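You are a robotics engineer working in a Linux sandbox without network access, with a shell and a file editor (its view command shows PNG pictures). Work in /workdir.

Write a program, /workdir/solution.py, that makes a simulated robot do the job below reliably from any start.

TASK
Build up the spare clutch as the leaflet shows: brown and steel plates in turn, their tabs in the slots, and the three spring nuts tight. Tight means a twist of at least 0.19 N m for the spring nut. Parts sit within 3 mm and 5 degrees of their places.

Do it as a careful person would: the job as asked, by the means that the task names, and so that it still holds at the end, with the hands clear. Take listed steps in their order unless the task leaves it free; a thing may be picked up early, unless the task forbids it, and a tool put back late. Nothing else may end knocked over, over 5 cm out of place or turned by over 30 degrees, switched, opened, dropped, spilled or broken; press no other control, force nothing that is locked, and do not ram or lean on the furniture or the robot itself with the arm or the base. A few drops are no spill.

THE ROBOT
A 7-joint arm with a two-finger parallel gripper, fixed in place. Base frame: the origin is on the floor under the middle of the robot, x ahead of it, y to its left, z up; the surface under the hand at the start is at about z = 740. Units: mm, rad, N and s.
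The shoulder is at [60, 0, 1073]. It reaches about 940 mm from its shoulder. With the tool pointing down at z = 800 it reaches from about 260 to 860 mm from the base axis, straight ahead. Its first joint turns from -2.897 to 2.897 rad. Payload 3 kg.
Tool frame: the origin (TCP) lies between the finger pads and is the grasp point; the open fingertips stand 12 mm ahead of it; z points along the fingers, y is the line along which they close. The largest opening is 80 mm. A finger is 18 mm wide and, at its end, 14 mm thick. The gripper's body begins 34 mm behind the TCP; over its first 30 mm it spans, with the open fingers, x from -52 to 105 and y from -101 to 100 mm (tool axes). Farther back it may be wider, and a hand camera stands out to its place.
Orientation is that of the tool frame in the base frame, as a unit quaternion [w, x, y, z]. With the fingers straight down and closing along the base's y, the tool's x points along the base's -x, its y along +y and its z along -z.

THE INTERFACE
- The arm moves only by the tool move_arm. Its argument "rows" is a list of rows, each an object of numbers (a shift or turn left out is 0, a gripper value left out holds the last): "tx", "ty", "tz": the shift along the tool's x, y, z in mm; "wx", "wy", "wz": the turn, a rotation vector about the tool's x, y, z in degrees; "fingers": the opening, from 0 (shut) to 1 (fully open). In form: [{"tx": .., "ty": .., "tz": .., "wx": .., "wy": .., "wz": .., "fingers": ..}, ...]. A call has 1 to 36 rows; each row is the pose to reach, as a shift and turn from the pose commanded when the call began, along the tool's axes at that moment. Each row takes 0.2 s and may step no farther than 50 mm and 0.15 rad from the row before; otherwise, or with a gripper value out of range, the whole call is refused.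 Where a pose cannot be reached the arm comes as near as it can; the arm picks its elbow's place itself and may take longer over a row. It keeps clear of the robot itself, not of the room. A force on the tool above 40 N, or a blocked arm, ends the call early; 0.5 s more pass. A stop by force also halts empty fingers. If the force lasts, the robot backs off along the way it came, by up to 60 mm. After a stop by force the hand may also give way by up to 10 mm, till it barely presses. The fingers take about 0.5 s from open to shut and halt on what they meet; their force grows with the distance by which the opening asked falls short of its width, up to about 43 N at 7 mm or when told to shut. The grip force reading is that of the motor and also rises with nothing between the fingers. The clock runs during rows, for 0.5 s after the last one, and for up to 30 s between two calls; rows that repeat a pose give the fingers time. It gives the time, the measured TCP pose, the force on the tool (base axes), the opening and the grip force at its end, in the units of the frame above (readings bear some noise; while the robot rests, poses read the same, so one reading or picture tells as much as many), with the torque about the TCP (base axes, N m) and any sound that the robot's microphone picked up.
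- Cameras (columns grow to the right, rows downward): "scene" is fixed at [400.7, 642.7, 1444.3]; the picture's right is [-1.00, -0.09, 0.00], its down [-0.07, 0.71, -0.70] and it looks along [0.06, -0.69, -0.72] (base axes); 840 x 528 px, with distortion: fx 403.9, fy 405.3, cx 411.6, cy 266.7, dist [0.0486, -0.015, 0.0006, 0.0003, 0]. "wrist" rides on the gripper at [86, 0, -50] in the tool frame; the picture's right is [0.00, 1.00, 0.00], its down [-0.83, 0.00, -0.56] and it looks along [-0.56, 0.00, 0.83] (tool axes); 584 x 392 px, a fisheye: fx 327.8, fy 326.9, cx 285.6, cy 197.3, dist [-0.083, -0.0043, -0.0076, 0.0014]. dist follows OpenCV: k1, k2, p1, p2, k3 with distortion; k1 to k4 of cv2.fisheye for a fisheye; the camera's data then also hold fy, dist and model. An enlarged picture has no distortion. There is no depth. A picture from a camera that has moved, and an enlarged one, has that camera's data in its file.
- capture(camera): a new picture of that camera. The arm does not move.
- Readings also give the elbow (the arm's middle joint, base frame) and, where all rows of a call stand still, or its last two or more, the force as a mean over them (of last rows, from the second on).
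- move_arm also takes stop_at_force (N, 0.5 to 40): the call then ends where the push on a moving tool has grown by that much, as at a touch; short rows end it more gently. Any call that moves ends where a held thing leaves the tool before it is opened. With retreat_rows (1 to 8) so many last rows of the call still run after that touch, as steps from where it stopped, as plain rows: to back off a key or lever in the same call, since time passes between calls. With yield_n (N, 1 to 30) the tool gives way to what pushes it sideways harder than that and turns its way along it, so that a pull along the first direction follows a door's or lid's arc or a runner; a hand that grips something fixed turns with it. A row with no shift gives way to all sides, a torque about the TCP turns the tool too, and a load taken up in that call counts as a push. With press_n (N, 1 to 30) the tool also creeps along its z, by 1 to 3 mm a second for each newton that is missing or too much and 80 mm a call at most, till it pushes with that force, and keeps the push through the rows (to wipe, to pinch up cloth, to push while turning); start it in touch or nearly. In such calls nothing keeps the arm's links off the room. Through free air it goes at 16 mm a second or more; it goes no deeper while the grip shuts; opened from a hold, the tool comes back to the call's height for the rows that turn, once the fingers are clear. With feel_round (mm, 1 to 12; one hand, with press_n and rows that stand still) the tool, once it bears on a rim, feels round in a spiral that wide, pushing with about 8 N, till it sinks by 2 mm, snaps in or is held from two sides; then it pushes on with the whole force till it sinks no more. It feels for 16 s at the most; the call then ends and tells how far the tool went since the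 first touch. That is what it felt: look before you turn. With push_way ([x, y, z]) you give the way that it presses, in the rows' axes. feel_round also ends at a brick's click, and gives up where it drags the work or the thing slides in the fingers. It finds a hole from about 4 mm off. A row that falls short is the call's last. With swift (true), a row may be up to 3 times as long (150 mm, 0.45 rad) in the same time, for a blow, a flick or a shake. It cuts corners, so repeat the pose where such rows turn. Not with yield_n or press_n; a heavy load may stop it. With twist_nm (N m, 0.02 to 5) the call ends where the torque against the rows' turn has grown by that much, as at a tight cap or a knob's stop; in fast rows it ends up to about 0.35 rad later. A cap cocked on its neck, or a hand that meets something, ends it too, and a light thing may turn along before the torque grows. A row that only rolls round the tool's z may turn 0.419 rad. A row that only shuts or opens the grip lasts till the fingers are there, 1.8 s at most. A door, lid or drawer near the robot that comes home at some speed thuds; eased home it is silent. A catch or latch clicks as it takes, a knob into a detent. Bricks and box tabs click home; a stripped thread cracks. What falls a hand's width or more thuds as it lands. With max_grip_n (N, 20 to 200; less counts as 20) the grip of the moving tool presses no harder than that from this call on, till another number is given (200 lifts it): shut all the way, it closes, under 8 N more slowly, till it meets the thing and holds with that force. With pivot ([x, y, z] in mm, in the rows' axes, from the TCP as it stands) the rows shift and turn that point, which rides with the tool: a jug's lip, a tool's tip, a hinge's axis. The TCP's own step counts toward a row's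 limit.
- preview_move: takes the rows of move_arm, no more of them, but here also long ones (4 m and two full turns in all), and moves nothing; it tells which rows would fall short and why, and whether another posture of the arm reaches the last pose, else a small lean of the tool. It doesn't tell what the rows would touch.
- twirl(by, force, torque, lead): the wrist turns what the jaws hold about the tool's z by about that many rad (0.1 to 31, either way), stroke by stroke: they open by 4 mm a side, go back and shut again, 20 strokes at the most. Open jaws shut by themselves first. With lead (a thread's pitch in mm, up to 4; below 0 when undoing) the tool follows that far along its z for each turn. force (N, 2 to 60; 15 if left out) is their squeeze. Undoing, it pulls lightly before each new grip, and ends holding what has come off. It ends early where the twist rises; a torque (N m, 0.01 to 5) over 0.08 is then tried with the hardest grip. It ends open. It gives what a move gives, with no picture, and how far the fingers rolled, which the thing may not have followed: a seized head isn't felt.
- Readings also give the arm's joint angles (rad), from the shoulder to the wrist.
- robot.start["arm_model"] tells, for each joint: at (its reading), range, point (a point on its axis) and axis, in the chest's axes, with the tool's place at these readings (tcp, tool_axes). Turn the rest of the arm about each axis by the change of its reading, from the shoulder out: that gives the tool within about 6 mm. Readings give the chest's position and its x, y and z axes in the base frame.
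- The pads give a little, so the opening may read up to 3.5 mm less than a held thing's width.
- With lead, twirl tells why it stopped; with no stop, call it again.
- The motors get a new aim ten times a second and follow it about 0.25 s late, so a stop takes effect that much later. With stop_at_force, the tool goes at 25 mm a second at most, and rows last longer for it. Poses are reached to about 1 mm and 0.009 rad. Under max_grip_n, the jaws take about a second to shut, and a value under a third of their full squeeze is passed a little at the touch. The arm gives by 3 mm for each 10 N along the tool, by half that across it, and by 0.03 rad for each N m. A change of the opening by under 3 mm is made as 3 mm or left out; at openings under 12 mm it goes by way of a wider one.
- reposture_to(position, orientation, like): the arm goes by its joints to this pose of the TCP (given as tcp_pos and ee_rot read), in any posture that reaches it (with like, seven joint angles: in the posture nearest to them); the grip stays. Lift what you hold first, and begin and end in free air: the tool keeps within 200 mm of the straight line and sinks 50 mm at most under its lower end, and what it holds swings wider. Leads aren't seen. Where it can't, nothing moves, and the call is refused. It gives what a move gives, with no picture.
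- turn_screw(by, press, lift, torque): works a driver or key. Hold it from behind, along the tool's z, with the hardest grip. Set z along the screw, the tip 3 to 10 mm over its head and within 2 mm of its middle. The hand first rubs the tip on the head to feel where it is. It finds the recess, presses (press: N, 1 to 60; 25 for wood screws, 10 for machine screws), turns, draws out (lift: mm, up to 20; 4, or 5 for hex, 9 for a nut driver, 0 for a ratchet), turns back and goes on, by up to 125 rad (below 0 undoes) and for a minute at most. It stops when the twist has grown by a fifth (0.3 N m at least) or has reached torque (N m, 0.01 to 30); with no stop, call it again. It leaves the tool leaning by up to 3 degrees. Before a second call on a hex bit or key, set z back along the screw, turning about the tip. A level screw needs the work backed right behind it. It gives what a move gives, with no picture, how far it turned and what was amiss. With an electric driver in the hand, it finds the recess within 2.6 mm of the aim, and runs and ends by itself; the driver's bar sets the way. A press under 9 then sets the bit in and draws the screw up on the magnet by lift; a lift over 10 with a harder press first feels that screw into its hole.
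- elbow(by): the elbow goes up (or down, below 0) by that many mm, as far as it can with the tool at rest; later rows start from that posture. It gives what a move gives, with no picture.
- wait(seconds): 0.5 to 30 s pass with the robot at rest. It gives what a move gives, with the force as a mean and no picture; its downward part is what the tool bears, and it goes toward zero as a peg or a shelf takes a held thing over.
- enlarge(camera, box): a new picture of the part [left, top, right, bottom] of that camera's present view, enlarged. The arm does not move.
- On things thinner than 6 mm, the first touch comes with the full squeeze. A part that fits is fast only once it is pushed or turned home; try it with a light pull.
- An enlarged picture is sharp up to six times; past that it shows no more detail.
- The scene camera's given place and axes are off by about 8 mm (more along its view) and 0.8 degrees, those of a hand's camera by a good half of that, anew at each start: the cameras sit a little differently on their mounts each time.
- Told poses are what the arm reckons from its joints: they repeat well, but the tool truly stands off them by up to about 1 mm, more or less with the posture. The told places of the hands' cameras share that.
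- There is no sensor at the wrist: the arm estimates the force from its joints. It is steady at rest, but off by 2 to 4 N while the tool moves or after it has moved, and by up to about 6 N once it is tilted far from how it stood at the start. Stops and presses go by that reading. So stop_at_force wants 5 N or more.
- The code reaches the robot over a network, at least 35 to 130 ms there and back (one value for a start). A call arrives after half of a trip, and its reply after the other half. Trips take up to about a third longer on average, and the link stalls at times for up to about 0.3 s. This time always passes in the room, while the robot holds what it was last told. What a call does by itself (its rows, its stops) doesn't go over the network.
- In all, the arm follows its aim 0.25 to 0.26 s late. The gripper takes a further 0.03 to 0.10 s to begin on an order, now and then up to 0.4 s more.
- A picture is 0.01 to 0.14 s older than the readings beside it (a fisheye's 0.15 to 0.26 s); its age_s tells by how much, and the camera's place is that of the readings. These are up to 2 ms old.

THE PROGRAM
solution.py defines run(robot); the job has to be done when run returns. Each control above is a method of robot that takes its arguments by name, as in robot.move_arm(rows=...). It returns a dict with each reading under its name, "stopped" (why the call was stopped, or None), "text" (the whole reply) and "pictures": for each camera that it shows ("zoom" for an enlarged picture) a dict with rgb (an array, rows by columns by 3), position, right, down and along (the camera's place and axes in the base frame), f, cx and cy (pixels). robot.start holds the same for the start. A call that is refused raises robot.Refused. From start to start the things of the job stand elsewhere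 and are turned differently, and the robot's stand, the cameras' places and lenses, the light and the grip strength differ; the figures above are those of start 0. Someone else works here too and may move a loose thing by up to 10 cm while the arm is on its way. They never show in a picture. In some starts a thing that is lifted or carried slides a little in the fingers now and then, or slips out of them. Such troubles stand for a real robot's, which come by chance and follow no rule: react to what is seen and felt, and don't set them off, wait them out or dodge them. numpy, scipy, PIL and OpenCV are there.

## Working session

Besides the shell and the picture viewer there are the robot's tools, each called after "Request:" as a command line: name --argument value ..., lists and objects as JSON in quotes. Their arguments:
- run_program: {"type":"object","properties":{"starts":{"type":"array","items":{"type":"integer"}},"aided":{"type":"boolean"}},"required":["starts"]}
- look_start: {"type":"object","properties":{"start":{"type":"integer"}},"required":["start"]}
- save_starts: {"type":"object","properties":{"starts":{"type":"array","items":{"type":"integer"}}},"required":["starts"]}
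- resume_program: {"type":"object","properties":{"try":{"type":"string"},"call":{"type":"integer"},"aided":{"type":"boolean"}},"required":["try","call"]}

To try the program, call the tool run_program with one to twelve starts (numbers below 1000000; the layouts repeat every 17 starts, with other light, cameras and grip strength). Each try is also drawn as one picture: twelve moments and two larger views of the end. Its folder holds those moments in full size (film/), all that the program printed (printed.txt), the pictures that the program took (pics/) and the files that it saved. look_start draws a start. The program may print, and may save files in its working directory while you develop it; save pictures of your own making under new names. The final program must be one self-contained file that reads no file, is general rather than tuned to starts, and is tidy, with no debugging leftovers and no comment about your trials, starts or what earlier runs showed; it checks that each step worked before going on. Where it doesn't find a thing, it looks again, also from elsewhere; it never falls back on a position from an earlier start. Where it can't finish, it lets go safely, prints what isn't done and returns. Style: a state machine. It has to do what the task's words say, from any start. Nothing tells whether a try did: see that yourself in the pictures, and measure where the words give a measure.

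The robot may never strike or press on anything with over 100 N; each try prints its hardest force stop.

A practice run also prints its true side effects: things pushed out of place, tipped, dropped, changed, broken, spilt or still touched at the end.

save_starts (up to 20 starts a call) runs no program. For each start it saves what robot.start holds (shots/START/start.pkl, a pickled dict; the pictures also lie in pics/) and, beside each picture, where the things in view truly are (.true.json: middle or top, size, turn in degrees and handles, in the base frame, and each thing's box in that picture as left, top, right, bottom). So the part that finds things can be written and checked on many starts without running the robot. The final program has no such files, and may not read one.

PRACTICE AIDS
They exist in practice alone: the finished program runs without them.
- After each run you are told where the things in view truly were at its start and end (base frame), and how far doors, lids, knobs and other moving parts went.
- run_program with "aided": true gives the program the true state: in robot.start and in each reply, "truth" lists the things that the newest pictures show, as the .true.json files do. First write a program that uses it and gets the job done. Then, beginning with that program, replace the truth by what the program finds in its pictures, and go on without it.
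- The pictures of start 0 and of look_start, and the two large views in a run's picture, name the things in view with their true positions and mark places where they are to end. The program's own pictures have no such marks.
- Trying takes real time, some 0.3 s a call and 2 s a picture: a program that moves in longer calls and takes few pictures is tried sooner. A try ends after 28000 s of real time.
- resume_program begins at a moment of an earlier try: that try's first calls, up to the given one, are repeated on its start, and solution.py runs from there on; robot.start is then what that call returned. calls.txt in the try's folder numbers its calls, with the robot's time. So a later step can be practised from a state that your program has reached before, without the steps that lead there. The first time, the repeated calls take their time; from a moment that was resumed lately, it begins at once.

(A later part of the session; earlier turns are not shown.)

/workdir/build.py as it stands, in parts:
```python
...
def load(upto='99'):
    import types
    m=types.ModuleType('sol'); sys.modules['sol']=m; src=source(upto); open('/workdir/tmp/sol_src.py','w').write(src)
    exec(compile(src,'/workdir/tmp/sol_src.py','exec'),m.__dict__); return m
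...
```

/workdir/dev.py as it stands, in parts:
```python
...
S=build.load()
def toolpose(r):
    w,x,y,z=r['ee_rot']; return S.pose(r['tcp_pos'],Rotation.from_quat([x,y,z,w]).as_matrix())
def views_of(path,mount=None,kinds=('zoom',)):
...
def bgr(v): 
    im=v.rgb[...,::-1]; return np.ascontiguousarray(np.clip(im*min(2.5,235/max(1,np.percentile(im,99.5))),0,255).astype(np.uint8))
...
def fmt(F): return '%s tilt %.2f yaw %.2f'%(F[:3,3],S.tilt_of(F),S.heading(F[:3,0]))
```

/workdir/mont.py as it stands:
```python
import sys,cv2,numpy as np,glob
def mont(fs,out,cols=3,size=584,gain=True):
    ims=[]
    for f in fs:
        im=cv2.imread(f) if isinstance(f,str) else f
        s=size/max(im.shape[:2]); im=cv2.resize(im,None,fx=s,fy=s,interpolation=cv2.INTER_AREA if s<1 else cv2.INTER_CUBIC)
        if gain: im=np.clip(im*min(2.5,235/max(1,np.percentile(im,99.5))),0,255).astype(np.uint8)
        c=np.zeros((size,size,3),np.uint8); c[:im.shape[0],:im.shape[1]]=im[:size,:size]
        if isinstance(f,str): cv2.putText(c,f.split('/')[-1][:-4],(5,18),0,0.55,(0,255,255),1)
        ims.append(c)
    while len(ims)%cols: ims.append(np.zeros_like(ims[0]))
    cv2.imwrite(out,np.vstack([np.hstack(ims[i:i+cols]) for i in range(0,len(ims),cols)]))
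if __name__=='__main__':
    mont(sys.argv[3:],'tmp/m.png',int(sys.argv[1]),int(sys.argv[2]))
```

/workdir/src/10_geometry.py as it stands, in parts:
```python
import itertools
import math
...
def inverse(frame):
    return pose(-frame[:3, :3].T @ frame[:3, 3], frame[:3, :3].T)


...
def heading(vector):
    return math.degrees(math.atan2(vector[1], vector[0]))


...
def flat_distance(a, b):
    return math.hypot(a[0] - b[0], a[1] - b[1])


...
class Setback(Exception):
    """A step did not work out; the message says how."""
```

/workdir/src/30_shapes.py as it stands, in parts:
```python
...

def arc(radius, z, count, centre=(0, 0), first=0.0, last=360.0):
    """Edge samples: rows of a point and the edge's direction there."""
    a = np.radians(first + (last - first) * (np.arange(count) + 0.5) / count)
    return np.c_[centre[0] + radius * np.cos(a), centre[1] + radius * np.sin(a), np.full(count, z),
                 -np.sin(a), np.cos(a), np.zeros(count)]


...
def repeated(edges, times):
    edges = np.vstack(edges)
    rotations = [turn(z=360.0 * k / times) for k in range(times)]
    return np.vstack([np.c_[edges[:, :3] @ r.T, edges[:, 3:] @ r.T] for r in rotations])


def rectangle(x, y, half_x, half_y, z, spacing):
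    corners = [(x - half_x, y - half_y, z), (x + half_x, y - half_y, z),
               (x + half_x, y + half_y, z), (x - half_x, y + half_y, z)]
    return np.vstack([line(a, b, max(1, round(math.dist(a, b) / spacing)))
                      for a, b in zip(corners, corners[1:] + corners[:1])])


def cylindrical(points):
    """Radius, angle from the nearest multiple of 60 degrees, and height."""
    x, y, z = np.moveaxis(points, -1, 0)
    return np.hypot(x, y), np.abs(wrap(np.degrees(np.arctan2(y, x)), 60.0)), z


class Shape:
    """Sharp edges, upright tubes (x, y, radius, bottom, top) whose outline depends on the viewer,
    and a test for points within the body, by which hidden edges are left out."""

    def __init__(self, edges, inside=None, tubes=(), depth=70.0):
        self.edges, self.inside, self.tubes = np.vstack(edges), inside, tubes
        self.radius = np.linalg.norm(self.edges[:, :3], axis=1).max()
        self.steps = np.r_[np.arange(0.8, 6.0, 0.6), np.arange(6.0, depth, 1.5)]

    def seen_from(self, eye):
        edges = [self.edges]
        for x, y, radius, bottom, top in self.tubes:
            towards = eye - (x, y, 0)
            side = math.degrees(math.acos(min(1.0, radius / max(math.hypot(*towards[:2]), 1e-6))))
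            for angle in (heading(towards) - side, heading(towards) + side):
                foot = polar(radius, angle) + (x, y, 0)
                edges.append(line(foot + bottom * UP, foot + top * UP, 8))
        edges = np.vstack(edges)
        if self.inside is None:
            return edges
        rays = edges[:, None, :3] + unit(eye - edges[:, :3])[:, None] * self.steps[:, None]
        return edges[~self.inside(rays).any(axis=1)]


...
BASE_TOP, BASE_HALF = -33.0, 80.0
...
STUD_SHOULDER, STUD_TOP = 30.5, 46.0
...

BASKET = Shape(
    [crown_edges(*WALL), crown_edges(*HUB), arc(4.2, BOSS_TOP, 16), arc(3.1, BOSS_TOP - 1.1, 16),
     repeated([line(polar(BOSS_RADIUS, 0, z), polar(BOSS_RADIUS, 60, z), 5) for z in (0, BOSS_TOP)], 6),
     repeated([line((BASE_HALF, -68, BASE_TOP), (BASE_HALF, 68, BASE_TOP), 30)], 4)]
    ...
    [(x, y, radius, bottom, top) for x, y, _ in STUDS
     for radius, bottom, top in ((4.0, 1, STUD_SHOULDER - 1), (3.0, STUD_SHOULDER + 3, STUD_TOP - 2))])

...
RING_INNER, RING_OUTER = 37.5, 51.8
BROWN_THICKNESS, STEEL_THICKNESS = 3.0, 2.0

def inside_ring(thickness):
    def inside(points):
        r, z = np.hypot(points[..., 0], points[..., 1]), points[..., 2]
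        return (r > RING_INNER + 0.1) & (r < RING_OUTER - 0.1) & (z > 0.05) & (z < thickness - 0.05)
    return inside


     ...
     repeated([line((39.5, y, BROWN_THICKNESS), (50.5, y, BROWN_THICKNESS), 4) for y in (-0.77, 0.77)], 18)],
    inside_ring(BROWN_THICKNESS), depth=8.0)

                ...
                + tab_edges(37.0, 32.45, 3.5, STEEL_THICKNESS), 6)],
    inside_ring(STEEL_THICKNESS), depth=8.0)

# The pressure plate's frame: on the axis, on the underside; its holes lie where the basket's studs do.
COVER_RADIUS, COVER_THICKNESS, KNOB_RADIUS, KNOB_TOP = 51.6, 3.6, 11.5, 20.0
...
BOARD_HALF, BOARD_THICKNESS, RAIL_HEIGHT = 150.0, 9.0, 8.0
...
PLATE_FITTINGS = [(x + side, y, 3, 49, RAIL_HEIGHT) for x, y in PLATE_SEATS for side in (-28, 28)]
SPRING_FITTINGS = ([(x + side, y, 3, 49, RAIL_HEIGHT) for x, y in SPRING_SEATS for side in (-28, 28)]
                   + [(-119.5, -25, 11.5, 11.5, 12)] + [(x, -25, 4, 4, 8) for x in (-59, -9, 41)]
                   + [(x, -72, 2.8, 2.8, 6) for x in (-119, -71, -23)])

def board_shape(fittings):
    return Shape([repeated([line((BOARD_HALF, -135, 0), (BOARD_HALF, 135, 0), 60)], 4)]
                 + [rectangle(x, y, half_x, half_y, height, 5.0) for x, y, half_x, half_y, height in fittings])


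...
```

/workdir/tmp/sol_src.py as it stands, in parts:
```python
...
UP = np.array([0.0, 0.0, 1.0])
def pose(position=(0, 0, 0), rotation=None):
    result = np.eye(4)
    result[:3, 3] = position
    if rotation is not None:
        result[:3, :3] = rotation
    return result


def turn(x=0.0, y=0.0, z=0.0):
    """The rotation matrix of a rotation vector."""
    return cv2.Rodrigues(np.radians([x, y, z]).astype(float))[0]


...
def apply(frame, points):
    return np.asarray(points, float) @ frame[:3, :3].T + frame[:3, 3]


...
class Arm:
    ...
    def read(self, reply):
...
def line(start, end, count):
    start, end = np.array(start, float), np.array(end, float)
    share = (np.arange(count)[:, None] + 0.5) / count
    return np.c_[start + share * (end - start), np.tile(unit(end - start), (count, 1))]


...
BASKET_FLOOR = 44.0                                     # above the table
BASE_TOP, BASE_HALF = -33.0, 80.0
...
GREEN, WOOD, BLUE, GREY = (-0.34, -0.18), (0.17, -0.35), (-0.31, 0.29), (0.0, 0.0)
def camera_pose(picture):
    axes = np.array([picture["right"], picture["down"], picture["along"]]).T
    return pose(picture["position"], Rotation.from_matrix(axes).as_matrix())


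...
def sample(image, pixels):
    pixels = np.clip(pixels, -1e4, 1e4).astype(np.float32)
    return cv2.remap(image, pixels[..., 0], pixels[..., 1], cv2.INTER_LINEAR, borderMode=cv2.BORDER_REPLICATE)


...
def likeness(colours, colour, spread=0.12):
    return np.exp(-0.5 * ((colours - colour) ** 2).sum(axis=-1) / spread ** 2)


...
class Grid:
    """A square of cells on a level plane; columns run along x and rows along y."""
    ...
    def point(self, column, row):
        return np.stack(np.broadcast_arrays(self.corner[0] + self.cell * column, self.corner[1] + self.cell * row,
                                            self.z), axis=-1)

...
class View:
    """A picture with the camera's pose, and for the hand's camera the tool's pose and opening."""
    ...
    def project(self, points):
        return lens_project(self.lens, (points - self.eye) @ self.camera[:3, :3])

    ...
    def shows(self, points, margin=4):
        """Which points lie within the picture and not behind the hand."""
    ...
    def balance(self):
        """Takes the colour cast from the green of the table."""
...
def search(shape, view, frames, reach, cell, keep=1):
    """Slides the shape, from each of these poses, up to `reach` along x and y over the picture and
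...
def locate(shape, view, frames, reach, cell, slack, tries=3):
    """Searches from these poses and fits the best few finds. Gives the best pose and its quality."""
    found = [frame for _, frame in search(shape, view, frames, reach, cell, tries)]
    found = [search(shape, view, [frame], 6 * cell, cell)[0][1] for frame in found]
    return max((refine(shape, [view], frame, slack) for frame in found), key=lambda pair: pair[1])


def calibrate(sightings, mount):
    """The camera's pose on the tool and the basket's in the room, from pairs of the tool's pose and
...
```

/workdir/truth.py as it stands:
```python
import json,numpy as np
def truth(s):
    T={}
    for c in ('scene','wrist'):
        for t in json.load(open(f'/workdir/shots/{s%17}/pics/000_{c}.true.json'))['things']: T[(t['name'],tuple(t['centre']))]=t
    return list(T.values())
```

View /workdir/tmp/m.png

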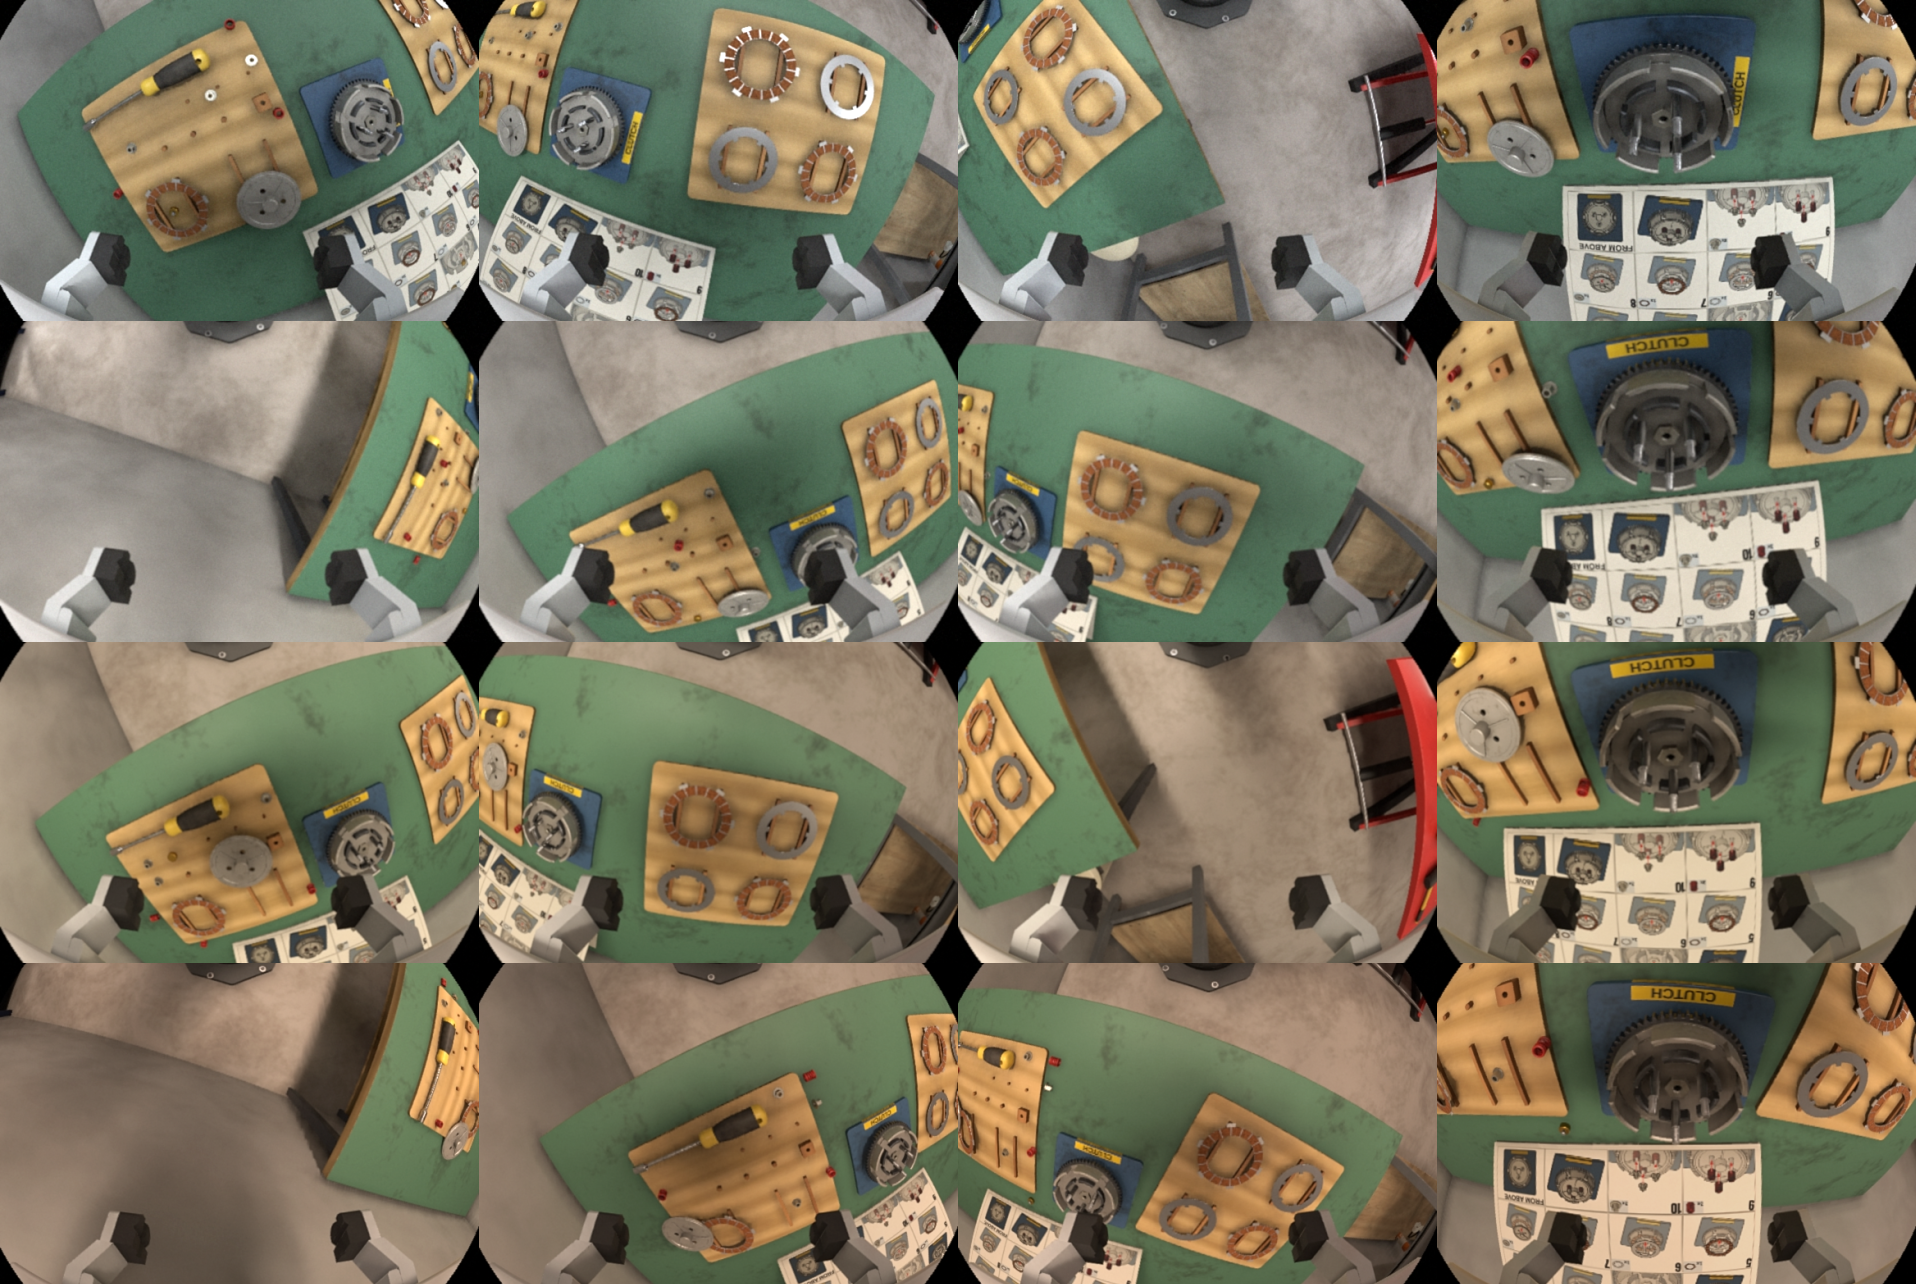

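```bash
cd /workdir; cat > src/50_layout.py <<'EOF'
# ----------------------------------------------------------------------------------------------
# Finding the table and the large things on it
# ----------------------------------------------------------------------------------------------

TABLE_GUESS = 740.0


def ring_mean(image, inner, outer):
    """For each cell, the image's mean over the ring between these radii (in cells) round it."""
    radius = np.hypot(*np.mgrid[-int(outer):int(outer) + 1, -int(outer):int(outer) + 1])
    ring = ((radius >= inner) & (radius <= outer)).astype(np.float32)
    return cv2.filter2D(image.astype(np.float32), -1, ring / ring.sum(), borderType=cv2.BORDER_CONSTANT)


def spot_basket(view):
    """Where the picture shows a blue base amid table and boards, and how well (0 to 1)."""
    grid = Grid((450, 150, TABLE_GUESS + BASKET_FLOOR + BASE_TOP), 750, 5.0)
    colours, shown = view.colours(grid)
    blue = likeness(colours, BLUE, 0.15) * shown
    ground = np.maximum(likeness(colours, GREEN), likeness(colours, WOOD)) * shown
    scores = ring_mean(blue, 12, 18) * ring_mean(ground, 22, 28) * (1 - ring_mean(ground, 0, 16)) ** 2
    row, column = np.unravel_index(scores.argmax(), scores.shape)
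    return float(scores.max()), grid.point(column, row) - BASE_TOP * UP


EOF
cat > t2.py <<'EOF'
from dev import *
for s in range(17):
    st=pickle.load(open(f'shots/{s}/start.pkl','rb')); b=[t for t in truth(s) if 'basket' in t['name']][0]['centre']; o=''
    for cam in ('scene','wrist'):
        p=st['pictures'][cam]
        v=S.View(p,S.camera_pose(p),*((toolpose(st),80) if cam=='wrist' else ())); v.balance()
        t=time.time(); sc,P=S.spot_basket(v); o+='  %s cast %s score %.3f err %s %.2fs'%(cam,v.cast,sc,(P-b)[:2],time.time()-t)
    print(s,o)
EOF
python3 t2.py
```

```text
0   scene cast [ 0.04 -0.04] score 0.350 err [ -3. -10.] 0.04s  wrist cast [ 0.01 -0.01] score 0.361 err [  2. -10.] 0.04s
1   scene cast [ 0.08 -0.04] score 0.211 err [ 6. -5.] 0.03s  wrist cast [ 0.03 -0.04] score 0.244 err [1. 0.] 0.05s
2   scene cast [ 0.08 -0.08] score 0.330 err [15. -1.] 0.04s  wrist cast [ 0.04 -0.05] score 0.269 err [ 0. -1.] 0.05s
3   scene cast [ 0.1  -0.11] score 0.357 err [-7. -4.] 0.04s  wrist cast [ 0.17 -0.15] score 0.288 err [3. 6.] 0.05s
4   scene cast [ 0.01 -0.09] score 0.215 err [-5.  9.] 0.03s  wrist cast [ 0.09 -0.13] score 0.402 err [-5. -1.] 0.05s
5   scene cast [ 0.15 -0.17] score 0.297 err [13.  4.] 0.03s  wrist cast [ 0.03 -0.11] score 0.217 err [ 3. 14.] 0.04s
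6   scene cast [0.06 0.01] score 0.206 err [ 17. -14.] 0.03s  wrist cast [ 0.02 -0.01] score 0.343 err [ 7. -4.] 0.05s
7   scene cast [ 0.1  -0.14] score 0.346 err [10.  6.] 0.03s  wrist cast [ 0.12 -0.14] score 0.328 err [ 0. -4.] 0.04s
8   scene cast [-0.06  0.01] score 0.213 err [-2. 11.] 0.04s  wrist cast [ 0.15 -0.14] score 0.185 err [8. 1.] 0.05s
9   scene cast [ 0.1  -0.08] score 0.240 err [-3.  4.] 0.04s  wrist cast [ 0.07 -0.1 ] score 0.314 err [2. 4.] 0.05s
10   scene cast [ 0.11 -0.11] score 0.273 err [ 6. -1.] 0.03s  wrist cast [ 0.08 -0.1 ] score 0.275 err [1. 4.] 0.05s
11   scene cast [ 0.08 -0.06] score 0.355 err [12.  5.] 0.03s  wrist cast [ 0.05 -0.05] score 0.307 err [ 12. -15.] 0.05s
12   scene cast [ 0.05 -0.12] score 0.436 err [ 14. -22.] 0.04s  wrist cast [ 0.04 -0.11] score 0.349 err [9. 8.] 0.05s
13   scene cast [ 0.04 -0.06] score 0.299 err [9. 4.] 0.04s  wrist cast [-0.03 -0.02] score 0.276 err [4. 9.] 0.05s
14   scene cast [ 0.06 -0.08] score 0.336 err [1. 6.] 0.03s  wrist cast [ 0.04 -0.05] score 0.252 err [ 6. -4.] 0.05s
15   scene cast [ 0.07 -0.06] score 0.368 err [ -4. -21.] 0.03s  wrist cast [ 0.07 -0.07] score 0.285 err [ 6. 14.] 0.04s
16   scene cast [ 0.03 -0.03] score 0.342 err [ 6. -3.] 0.03s  wrist cast [ 0.07 -0.07] score 0.322 err [16. -3.] 0.05s
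```

```bash
cd /workdir; cat > t2.py <<'EOF'
from dev import *
M=np.load('tmp/mount0.npy')
st,V,_=views_of('runs/015_start0/log.pkl',M,('wrist',))
F=S.pose((822,43,740),S.turn(z=1))
from scipy.optimize import least_squares
ims=[]
for lean in (63,):
  for k in (0,1,3):
    v=V[k]
    # rectify on the leaning plane
    u,w=np.meshgrid(np.arange(-250,250,0.8),np.arange(330,-40,-0.8))
    P=np.stack([-96.5+w*np.cos(np.radians(lean)),-u,w*np.sin(np.radians(lean))],-1)
    P=S.apply(F,P); im=S.sample(bgr(v),v.project(P))*v.shows(P)[...,None].astype(np.uint8)
    for a in (-210,0,210): cv2.line(im,(int((a+250)/0.8),0),(int((a+250)/0.8),500),(0,0,255),1)
    for a in (0,100,200,297): cv2.line(im,(0,int((330-a)/0.8)),(700,int((330-a)/0.8)),(0,0,255),1)
    ims.append(im)
p=st['pictures']['scene']; v=S.View(p,S.camera_pose(p)); im=S.sample(bgr(v),v.project(P)); ims.append(im)
for a in (-210,0,210): cv2.line(im,(int((a+250)/0.8),0),(int((a+250)/0.8),500),(0,0,255),1)
for a in (0,100,200,297): cv2.line(im,(0,int((330-a)/0.8)),(700,int((330-a)/0.8)),(0,0,255),1)
cv2.imwrite('tmp/m.png',np.vstack([np.hstack(ims[:2]),np.hstack(ims[2:])]))
EOF
python3 t2.py
```

```text
(no output)
```

View /workdir/tmp/m.png

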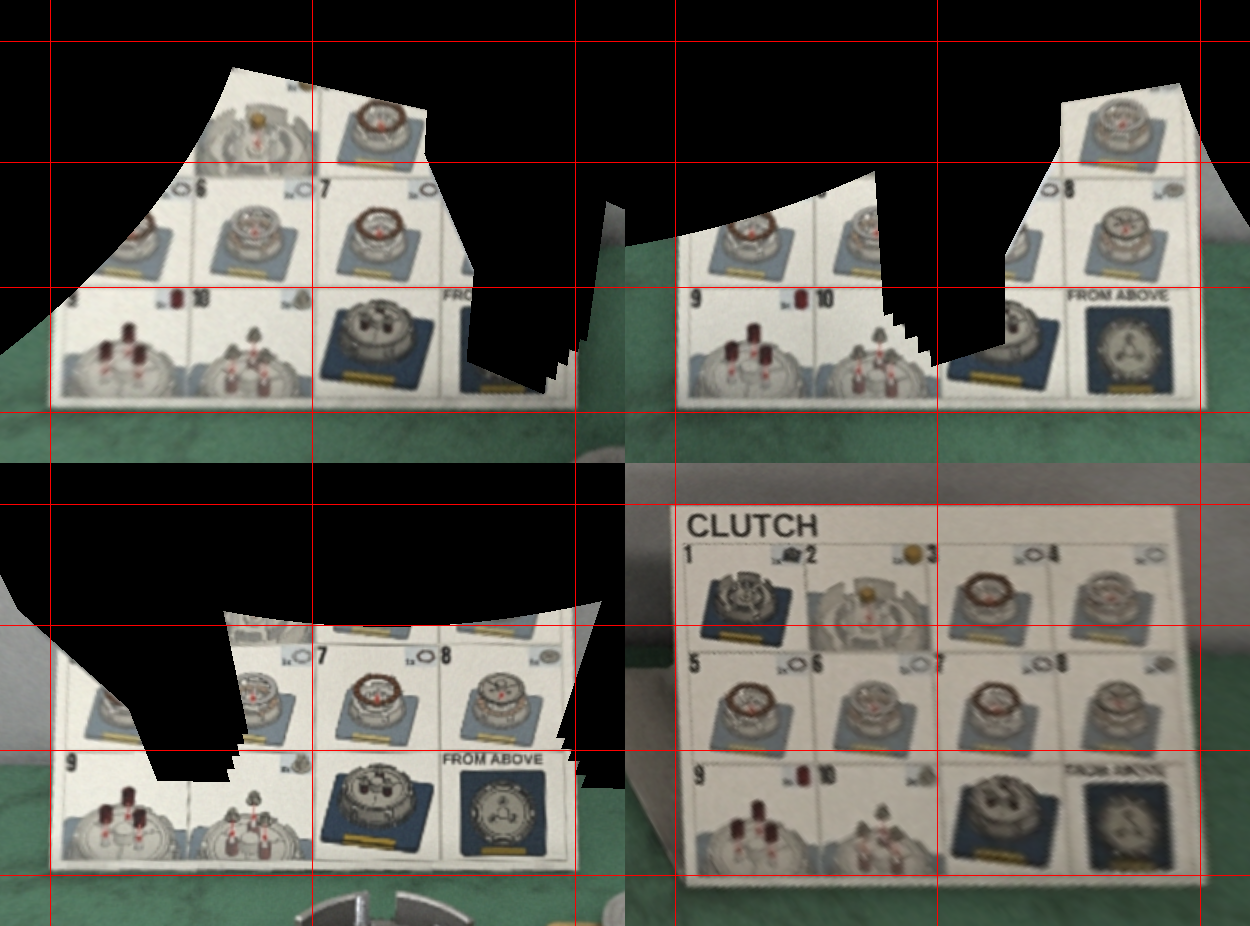

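```bash
cd /workdir; python3 - <<'EOF'
import re
s=open('src/30_shapes.py').read()
s=s.replace('''class Shape:
    """Sharp edges, upright tubes (x, y, radius, bottom, top) whose outline depends on the viewer,
    and a test for points within the body, by which hidden edges are left out."""

    def __init__(self, edges, inside=None, tubes=(), depth=70.0):
        self.edges, self.inside, self.tubes = np.vstack(edges), inside, tubes
        self.radius = np.linalg.norm(self.edges[:, :3], axis=1).max()
        self.steps = np.r_[np.arange(0.8, 6.0, 0.6), np.arange(6.0, depth, 1.5)]
''','''def slab(x, y, half_x, half_y, height, slope=0.0):
    """Points that cover a rectangle, level or rising along x."""
    u, v = np.mgrid[-half_x:half_x + 0.1:SKIN_STEP, -half_y:half_y + 0.1:SKIN_STEP].reshape(2, -1)
    return np.c_[x + u, y + v, height + slope * u]


class Shape:
    """Sharp edges, upright tubes (x, y, radius, bottom, top) whose outline depends on the viewer,
    a test for points within the body, by which hidden edges are left out, and flat tops."""

    def __init__(self, name, edges, inside=None, tubes=(), slabs=(), depth=70.0):
        self.name, self.edges, self.inside, self.tubes, self.slabs = name, np.vstack(edges), inside, tubes, slabs
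        self.radius = np.linalg.norm(self.edges[:, :3], axis=1).max()
        self.steps = np.r_[np.arange(0.8, 6.0, 0.6), np.arange(6.0, depth, 1.5)]

    @functools.cached_property
    def skin(self):
        """Points all over the surface."""
        points = [slab(*values) for values in self.slabs]
        if self.inside is not None:
            span = min(self.radius + 1, 68.0)
            across = np.arange(-span, span, SKIN_STEP, dtype=np.float32)
            heights = np.arange(max(self.edges[:, 2].min(), -10) - 1.15, self.edges[:, 2].max() + 1, SKIN_STEP,
                                dtype=np.float32)
            cells = np.stack(np.meshgrid(across, across, heights), axis=-1)
            solid = self.inside(cells)
            points.append(cells[solid & ~ndimage.binary_erosion(solid)])
        return np.vstack(points)
''')
s=s.replace('def arc(radius','SKIN_STEP = 0.65\n\n\ndef arc(radius',1)
s=s.replace('BASKET = Shape(\n','BASKET = Shape(\n    "basket",\n')
s=s.replace('''(3.0, STUD_SHOULDER + 3, STUD_TOP - 2))])''','''(3.0, STUD_SHOULDER + 3, STUD_TOP - 2))],
    [(0, 0, BASE_HALF, BASE_HALF, BASE_TOP)])''')
s=s.replace('''def inside_ring(thickness):
    def inside(points):
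        r, z = np.hypot(points[..., 0], points[..., 1]), points[..., 2]
        return (r > RING_INNER + 0.1) & (r < RING_OUTER - 0.1) & (z > 0.05) & (z < thickness - 0.05)
    return inside
''','''def inside_ring(thickness, tab_from, tab_to, half_width):
    def inside(points):
        r, angle, z = cylindrical(points)
        tab = (r > tab_from + 0.2) & (r < tab_to - 0.2) & (r * np.sin(np.radians(angle)) < half_width - 0.2) & (z < 1.95)
        return (tab | (r > RING_INNER + 0.1) & (r < RING_OUTER - 0.1)) & (z > 0.05) & (z < thickness - 0.05)
    return inside
''')
s=s.replace('inside_ring(BROWN_THICKNESS)','inside_ring(BROWN_THICKNESS, 51.0, 57.5, 6.5)').replace('inside_ring(STEEL_THICKNESS)','inside_ring(STEEL_THICKNESS, 32.45, 38.0, 3.5)')
for k,n in (('BROWN','brown plate'),('STEEL','steel plate'),('COVER','pressure plate'),('PUSHER','pusher'),('SPRING','spring'),('NUT','nut')):
    s=s.replace('\n%s = Shape(\n'%k,'\n%s = Shape(\n    "%s",\n'%(k,n))
i=s.index('def board_shape')
s=s[:i]+'''def board_shape(name, fittings):
    edges = [repeated([line((BOARD_HALF, -135, 0), (BOARD_HALF, 135, 0), 60)], 4)]
    edges += [rectangle(*fitting, 5.0) for fitting in fittings]
    return Shape(name, edges, slabs=[(0, 0, BOARD_HALF, BOARD_HALF, 0)] + fittings)


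PLATE_BOARD, SPRING_BOARD = board_shape("plate board", PLATE_FITTINGS), board_shape("spring board", SPRING_FITTINGS)

# The leaflet's frame: in the middle of its foot, x pointing backwards.
LEAFLET_SLOPE = 1.9
LEAFLET = Shape(
    "leaflet",
    [line((x, -205, x * LEAFLET_SLOPE), (x, 205, x * LEAFLET_SLOPE), count) for x, count in ((1, 120), (46, 60))]
    + [line((3, y, 3 * LEAFLET_SLOPE), (50, y, 50 * LEAFLET_SLOPE), count)
       for y, count in ((-210, 45), (-101, 15), (0, 15), (101, 15), (210, 45))],
    slabs=[(68, 0, 70, 212, 70 * LEAFLET_SLOPE, LEAFLET_SLOPE), (166, 0, 28, 212, 266)])


'''
open('src/30_shapes.py','w').write(s)
s=open('src/10_geometry.py').read().replace('import itertools','import functools\nimport itertools'); open('src/10_geometry.py','w').write(s)
EOF
cat >> src/50_layout.py <<'EOF'
def mosaic(views, grid):
    """The colours on a plane, each cell from the camera nearest to it, and which cells were seen."""
    colours, nearest = np.zeros((grid.count, grid.count, 2)), np.full((grid.count, grid.count), np.inf)
    for view in views:
        seen, shown = view.colours(grid)
        distance = np.where(shown, np.linalg.norm(grid.points() - view.eye, axis=-1), np.inf)
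        colours[distance < nearest] = seen[distance < nearest]
        nearest = np.minimum(nearest, distance)
    return colours, np.isfinite(nearest)


def find_table(views, centre):
    """The table top's frame (x pointing away from the robot) and its half depth and half length."""
    grid = Grid(centre, 850, 4.0)
    colours, seen = mosaic(views, grid)
    green = cv2.morphologyEx(np.uint8(seen & (likeness(colours, GREEN) > 0.4)), cv2.MORPH_OPEN, np.ones((7, 7)))
    rows, columns = np.nonzero(green)
    if len(rows) < 5000:
        raise Setback("the table is not to be seen")
    points = grid.point(columns, rows)
    yaw = min(np.arange(-45, 45, 0.5) + heading(centre), key=lambda a: np.ptp(points @ turn(z=a), axis=0)[:2].prod())
    local = points @ turn(z=yaw)
    return pose(turn(z=yaw) @ (local.min(axis=0) + local.max(axis=0)) / 2, turn(z=yaw)), np.ptp(local, axis=0)[:2] / 2


def nearest_view(views, point):
    return min(views, key=lambda view: flat_distance(view.eye, point) + 1e3 * (not view.shows(point)))


def find_boards(views, table):
    """The poses and the qualities of the fit of the plate board and of the spring board."""
    grid = Grid(table[:3, 3] + BOARD_THICKNESS * UP, 750, 5.0)
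    colours, seen = mosaic(views, grid)
    wood = np.float32(seen * (likeness(colours, WOOD, 0.2) - 2 * likeness(colours, GREEN)))
    cells = Grid((0, 0, 0), 1.5 * BOARD_HALF, grid.cell).points()
    yaws = np.arange(0, 90, 3.0)
    scores = np.array([cv2.filter2D(wood, -1, np.float32(np.abs(cells @ turn(z=yaw)).max(axis=-1) < BOARD_HALF),
                                    borderType=cv2.BORDER_CONSTANT) for yaw in yaws])
    fits = []
    for _ in range(2):
        index, row, column = np.unravel_index(scores.argmax(), scores.shape)
        centre = grid.point(column, row)
        scores[:, np.linalg.norm(grid.points() - centre, axis=-1) < 1.9 * BOARD_HALF] = -np.inf
        view = nearest_view(views, centre)
        frames = [pose(centre, turn(z=yaws[index] + quarter + step))
                  for quarter in (0, 90, 180, 270) for step in (-3, -2, -1, 0, 1, 2, 3)]
        fits.append([locate(shape, view, frames, 20, 1.5, (4, 4, 0.5, 0.1, 0.1, 2), 2)
                     for shape in (PLATE_BOARD, SPRING_BOARD)])
    return max(((fits[0][0], fits[1][1]), (fits[1][0], fits[0][1])), key=lambda pair: pair[0][1] + pair[1][1])


def find_leaflet(view, table):
    """The pose of the leaflet, which stands facing the robot in the back half of the table."""
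    frames = [table @ pose((130, 0, 0), turn(z=yaw)) for yaw in np.arange(-15, 15.1, 1.5)]
    rough = search(LEAFLET, view, frames, 200, 3.0)[0][1]
    frames = [rough @ pose(rotation=turn(z=yaw)) for yaw in np.arange(-4, 4.1, 1.0)]
    return locate(LEAFLET, view, frames, 40, 1.5, (5, 5, 0.5, 0.1, 0.1, 2), 2)


EOF
cat > t2.py <<'EOF'
from dev import *
import sys
ims=[]
for s in (0,1,2,3,4,6,7,8):
    T=truth(s)
    st,Z,mount=views_of(f'runs/015_start{s}/log.pkl')
    p=st['pictures']['wrist']; v=S.View(p,S.camera_pose(p),toolpose(st),80); v.balance(); sc,c=S.spot_basket(v)
    t=time.time()
    F,q=S.locate(S.BASKET,Z[0],[S.pose(c,S.turn(z=y)) for y in range(0,360,3)],35,1.2,[5,5,5,1,1,3],4); print(s,fmt(F),'q %.2f'%q,'%.1fs'%(time.time()-t),[t['yaw']+180 for t in T if 'basket' in t['name']])
    sg=[]
    for z in Z:
        G,q=S.locate(S.BASKET,z,[S.pose(F[:3,3],S.turn(z=S.heading(F[:,0])))],18,0.8,[5,5,5,1,1,3]); sg.append((z.tool,S.inverse(z.camera)@G)); print('%.2f'%q,end=' ')
    M,B,e=S.calibrate(sg,mount); print(M[:3,3],fmt(B),e)
    st,V,_=views_of(f'runs/015_start{s}/log.pkl',M,('wrist',))
    for v in V: v.balance()
    t=time.time()
    tab,half=S.find_table(V,B[:3,3]-(0,0,44)); print('  table',fmt(tab),half,'%.1f'%(time.time()-t))
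    bs=S.find_boards(V,tab)
    for F,q in bs: print('  board',fmt(F),'%.2f'%q,'%.1f'%(time.time()-t))
    L,q=S.find_leaflet(V[-1],tab); print('  leaflet',fmt(L),S.apply(L,(96.5,0,0)),'%.2f'%q,'%.1f'%(time.time()-t), (S.inverse(tab)@L)[:2,3],(S.inverse(tab)@B)[:2,3])
    print('  ',[(t['name'][7:],t['centre'][:2],t['yaw']) for t in T if 'board' in t['name'] or 'leaf' in t['name']])
EOF
python3 t2.py
```

```text
0 [572.25 -16.61 782.92] tilt 0.20 yaw 0.46 q 0.76 1.8s [0.0]
0.76 0.74 0.76 0.75 0.72 [ 86.02   6.12 -53.49] [572.84 -10.24 785.  ] tilt 0.00 yaw 0.35 [0.09 0.19 0.37 0.1  0.09]
  table [604.84  -2.29 741.  ] tilt 0.00 yaw -0.02 [336.24 588.08] 0.5
  board [461.38 287.79 749.91] tilt 0.02 yaw 101.39 0.75 2.3
  board [ 514.44 -268.12  749.75] tilt 0.00 yaw -89.85 0.70 2.3
  leaflet [726.73  39.31 741.67] tilt 0.04 yaw 1.53 [823.2   41.88 741.69] 0.85 2.8 [121.87  41.65] [-32.    -7.96]
   [('plate board', [462.0, 289.0], -79.0)]
1 [495.04 491.9  780.08] tilt 0.23 yaw 133.29 q 0.77 2.0s [133.0]
0.77 0.75 0.77 0.72 [ 90.72  -2.34 -53.69] [493.87 490.09 783.77] tilt 0.00 yaw 133.44 [0.22 0.15 0.19 0.07]
  table [498.45 493.6  739.77] tilt 0.00 yaw 44.78 [338.7  590.92] 0.5
  board [186.82 600.67 748.76] tilt 0.01 yaw -48.95 0.76 2.3
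  board [644.23 216.43 748.62] tilt 0.01 yaw -51.56 0.76 2.3
  leaflet [625.72 505.44 740.34] tilt 0.04 yaw 44.02 [695.11 572.49 740.35] 0.77 2.8 [ 98.67 -81.24] [-5.72  0.73]
   [('spring board', [646.0, 217.0], -52.0), ('leaflet', [695.0, 571.0], -46.0)]
2 [623.62 411.17 782.1 ] tilt 0.19 yaw 132.90 q 0.71 2.0s [133.0]
0.71 0.69 0.68 0.64 [ 81.92   1.52 -51.84] [624.84 415.55 782.14] tilt 0.00 yaw 132.98 [0.28 0.14 0.3  0.34]
  table [640.9  423.17 738.14] tilt 0.00 yaw 44.63 [337.66 592.9 ] 0.5
  board [405.11 555.01 747.14] tilt 0.00 yaw 136.60 0.69 2.3
  board [765.12 174.43 746.94] tilt 0.00 yaw -45.12 0.68 2.3
  leaflet [734.27 505.42 738.35] tilt 0.03 yaw 45.79 [801.56 574.59 738.35] 0.79 2.8 [124.23  -7.06] [-16.78   5.86]
   []
3 [498.68 490.75 785.58] tilt 0.50 yaw 132.55 q 0.81 2.0s [132.0]
0.81 0.79 0.78 0.74 [ 82.89   2.34 -49.12] [501.16 492.86 783.75] tilt 0.00 yaw 132.51 [0.18 0.15 0.15 0.28]
  table [538.03 529.79 739.75] tilt 0.00 yaw 45.02 [340.85 588.38] 0.5
  board [259.59 634.88 748.71] tilt 0.01 yaw 134.76 0.77 2.0
  board [658.21 278.9  748.76] tilt 0.01 yaw -44.89 0.75 2.0
  leaflet [581.94 643.09 740.31] tilt 0.06 yaw 42.15 [653.48 707.85 740.32] 0.80 2.5 [111.18  49.02] [-52.19  -0.02]
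   []
4 [503.04 521.38 784.87] tilt 0.25 yaw 44.72 q 0.76 1.9s [44.0]
0.76 0.73 0.75 0.72 [ 81.13  -1.07 -50.46] [504.75 526.16 783.36] tilt 0.00 yaw 44.91 [0.26 0.24 0.15 0.39]
  table [569.63 567.14 739.36] tilt 0.00 yaw 45.19 [339.72 589.26] 0.5
  board [311.02 698.66 748.02] tilt 0.07 yaw 138.01 0.69 2.2
  board [681.67 278.61 748.14] tilt 0.02 yaw -52.60 0.69 2.2
  leaflet [642.56 654.49 739.7 ] tilt 0.01 yaw 48.73 [706.21 727.02 739.7 ] 0.80 2.6 [113.37   9.82] [-74.8   17.14]
   [('spring board', [685.0, 277.0], -53.0)]
6 [436.35 427.78 783.94] tilt 1.01 yaw 144.17 q 0.74 2.0s [144.0]
0.75 0.72 0.75 0.73 0.70 [ 87.11  -0.53 -51.61] [433.81 429.08 784.24] tilt 0.00 yaw 143.99 [0.23 0.13 0.53 0.23 0.45]
  table [465.65 457.02 740.24] tilt 0.00 yaw 45.19 [338.94 591.81] 0.5
  board [189.5  585.72 749.08] tilt 0.02 yaw 140.73 0.74 1.9
  board [612.51 201.03 749.35] tilt 0.02 yaw -44.10 0.73 1.9
  leaflet [474.83 616.69 740.86] tilt 0.06 yaw 47.21 [540.38 687.5  740.87] 0.82 2.3 [119.73 106.02] [-42.26   2.89]
   [('plate board', [188.0, 587.0], -39.0)]
7 [702.39 -66.46 783.15] tilt 0.22 yaw 89.76 q 0.73 1.7s [90.0]
0.73 0.73 0.72 0.69 [ 84.64  -1.59 -49.54] [705.02 -66.8  781.73] tilt 0.00 yaw 89.92 [0.19 0.26 0.37 0.33]
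  table [752.77 -54.45 737.73] tilt 0.00 yaw 0.09 [336.65 588.15] 0.4
  board [662.14 254.45 746.46] tilt 0.04 yaw 100.44 0.71 1.8
  board [ 662.8  -318.2   746.64] tilt 0.02 yaw -89.99 0.75 1.8
  leaflet [ 864.15 -164.85  738.08] tilt 0.05 yaw -2.99 [ 960.52 -169.87  738.08] 0.81 2.2 [ 111.22 -110.57] [-47.77 -12.28]
   [('spring board', [665.0, -318.0], -90.0)]
8 [501.41 519.88 785.16] tilt 0.62 yaw 135.69 q 0.80 1.8s [136.0]
0.80 0.78 0.78 0.73 [ 91.98  -2.55 -49.03] [501.69 514.54 784.33] tilt 0.00 yaw 135.52 [0.31 0.13 0.38 0.14]
  table [536.21 526.74 740.33] tilt 0.00 yaw 44.72 [336.09 590.48] 0.5
  board [271.36 660.76 749.34] tilt 0.01 yaw 126.95 0.74 2.1
  board [658.56 275.28 749.22] tilt 0.01 yaw -43.49 0.73 2.1
  leaflet [663.17 562.16 740.69] tilt 0.05 yaw 49.42 [725.94 635.45 740.69] 0.84 2.5 [115.13 -64.18] [-33.11  15.62]
   [('plate board', [271.0, 661.0], -53.0)]
```

```bash
cd /workdir; cat > t2.py <<'EOF'
from dev import *
ims=[]
for s in (0,4):
    M=np.load(f'tmp/mount{s}.npy')
    st,V,_=views_of(f'runs/007_start{s}/log.pkl',M)
    print(len(V),[v.gap for v in V[16:]])
    for v in V[16:]:
        im=bgr(v); im=np.clip(255*(im/255)**0.6,0,255).astype(np.uint8)
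        for side in (-1,1):
            for x,y,z in ((9,0,12),(9,0,-6),(-9,0,-6),(9,14,12),(9,14,-6),(9,9.5,-6),(-9,9.5,-6)):
                q=v.project(S.apply(v.tool,(x,side*(y+v.gap/2),z)))
                cv2.circle(im,(int(q[0]*8),int(q[1]*8)),16,(0,255,255),-1,cv2.LINE_AA,3)
        ims.append(im)
mont(ims,'tmp/m.png',4,480,gain=False)
EOF
python3 t2.py
```

```text
26 [0.0, 0.0, 16.0, 16.0, 40.0, 40.0, 60.2, 60.2, 80.0, 80.0]
26 [0.0, 0.0, 15.9, 15.9, 40.0, 40.0, 60.0, 60.0, 80.0, 80.0]
```

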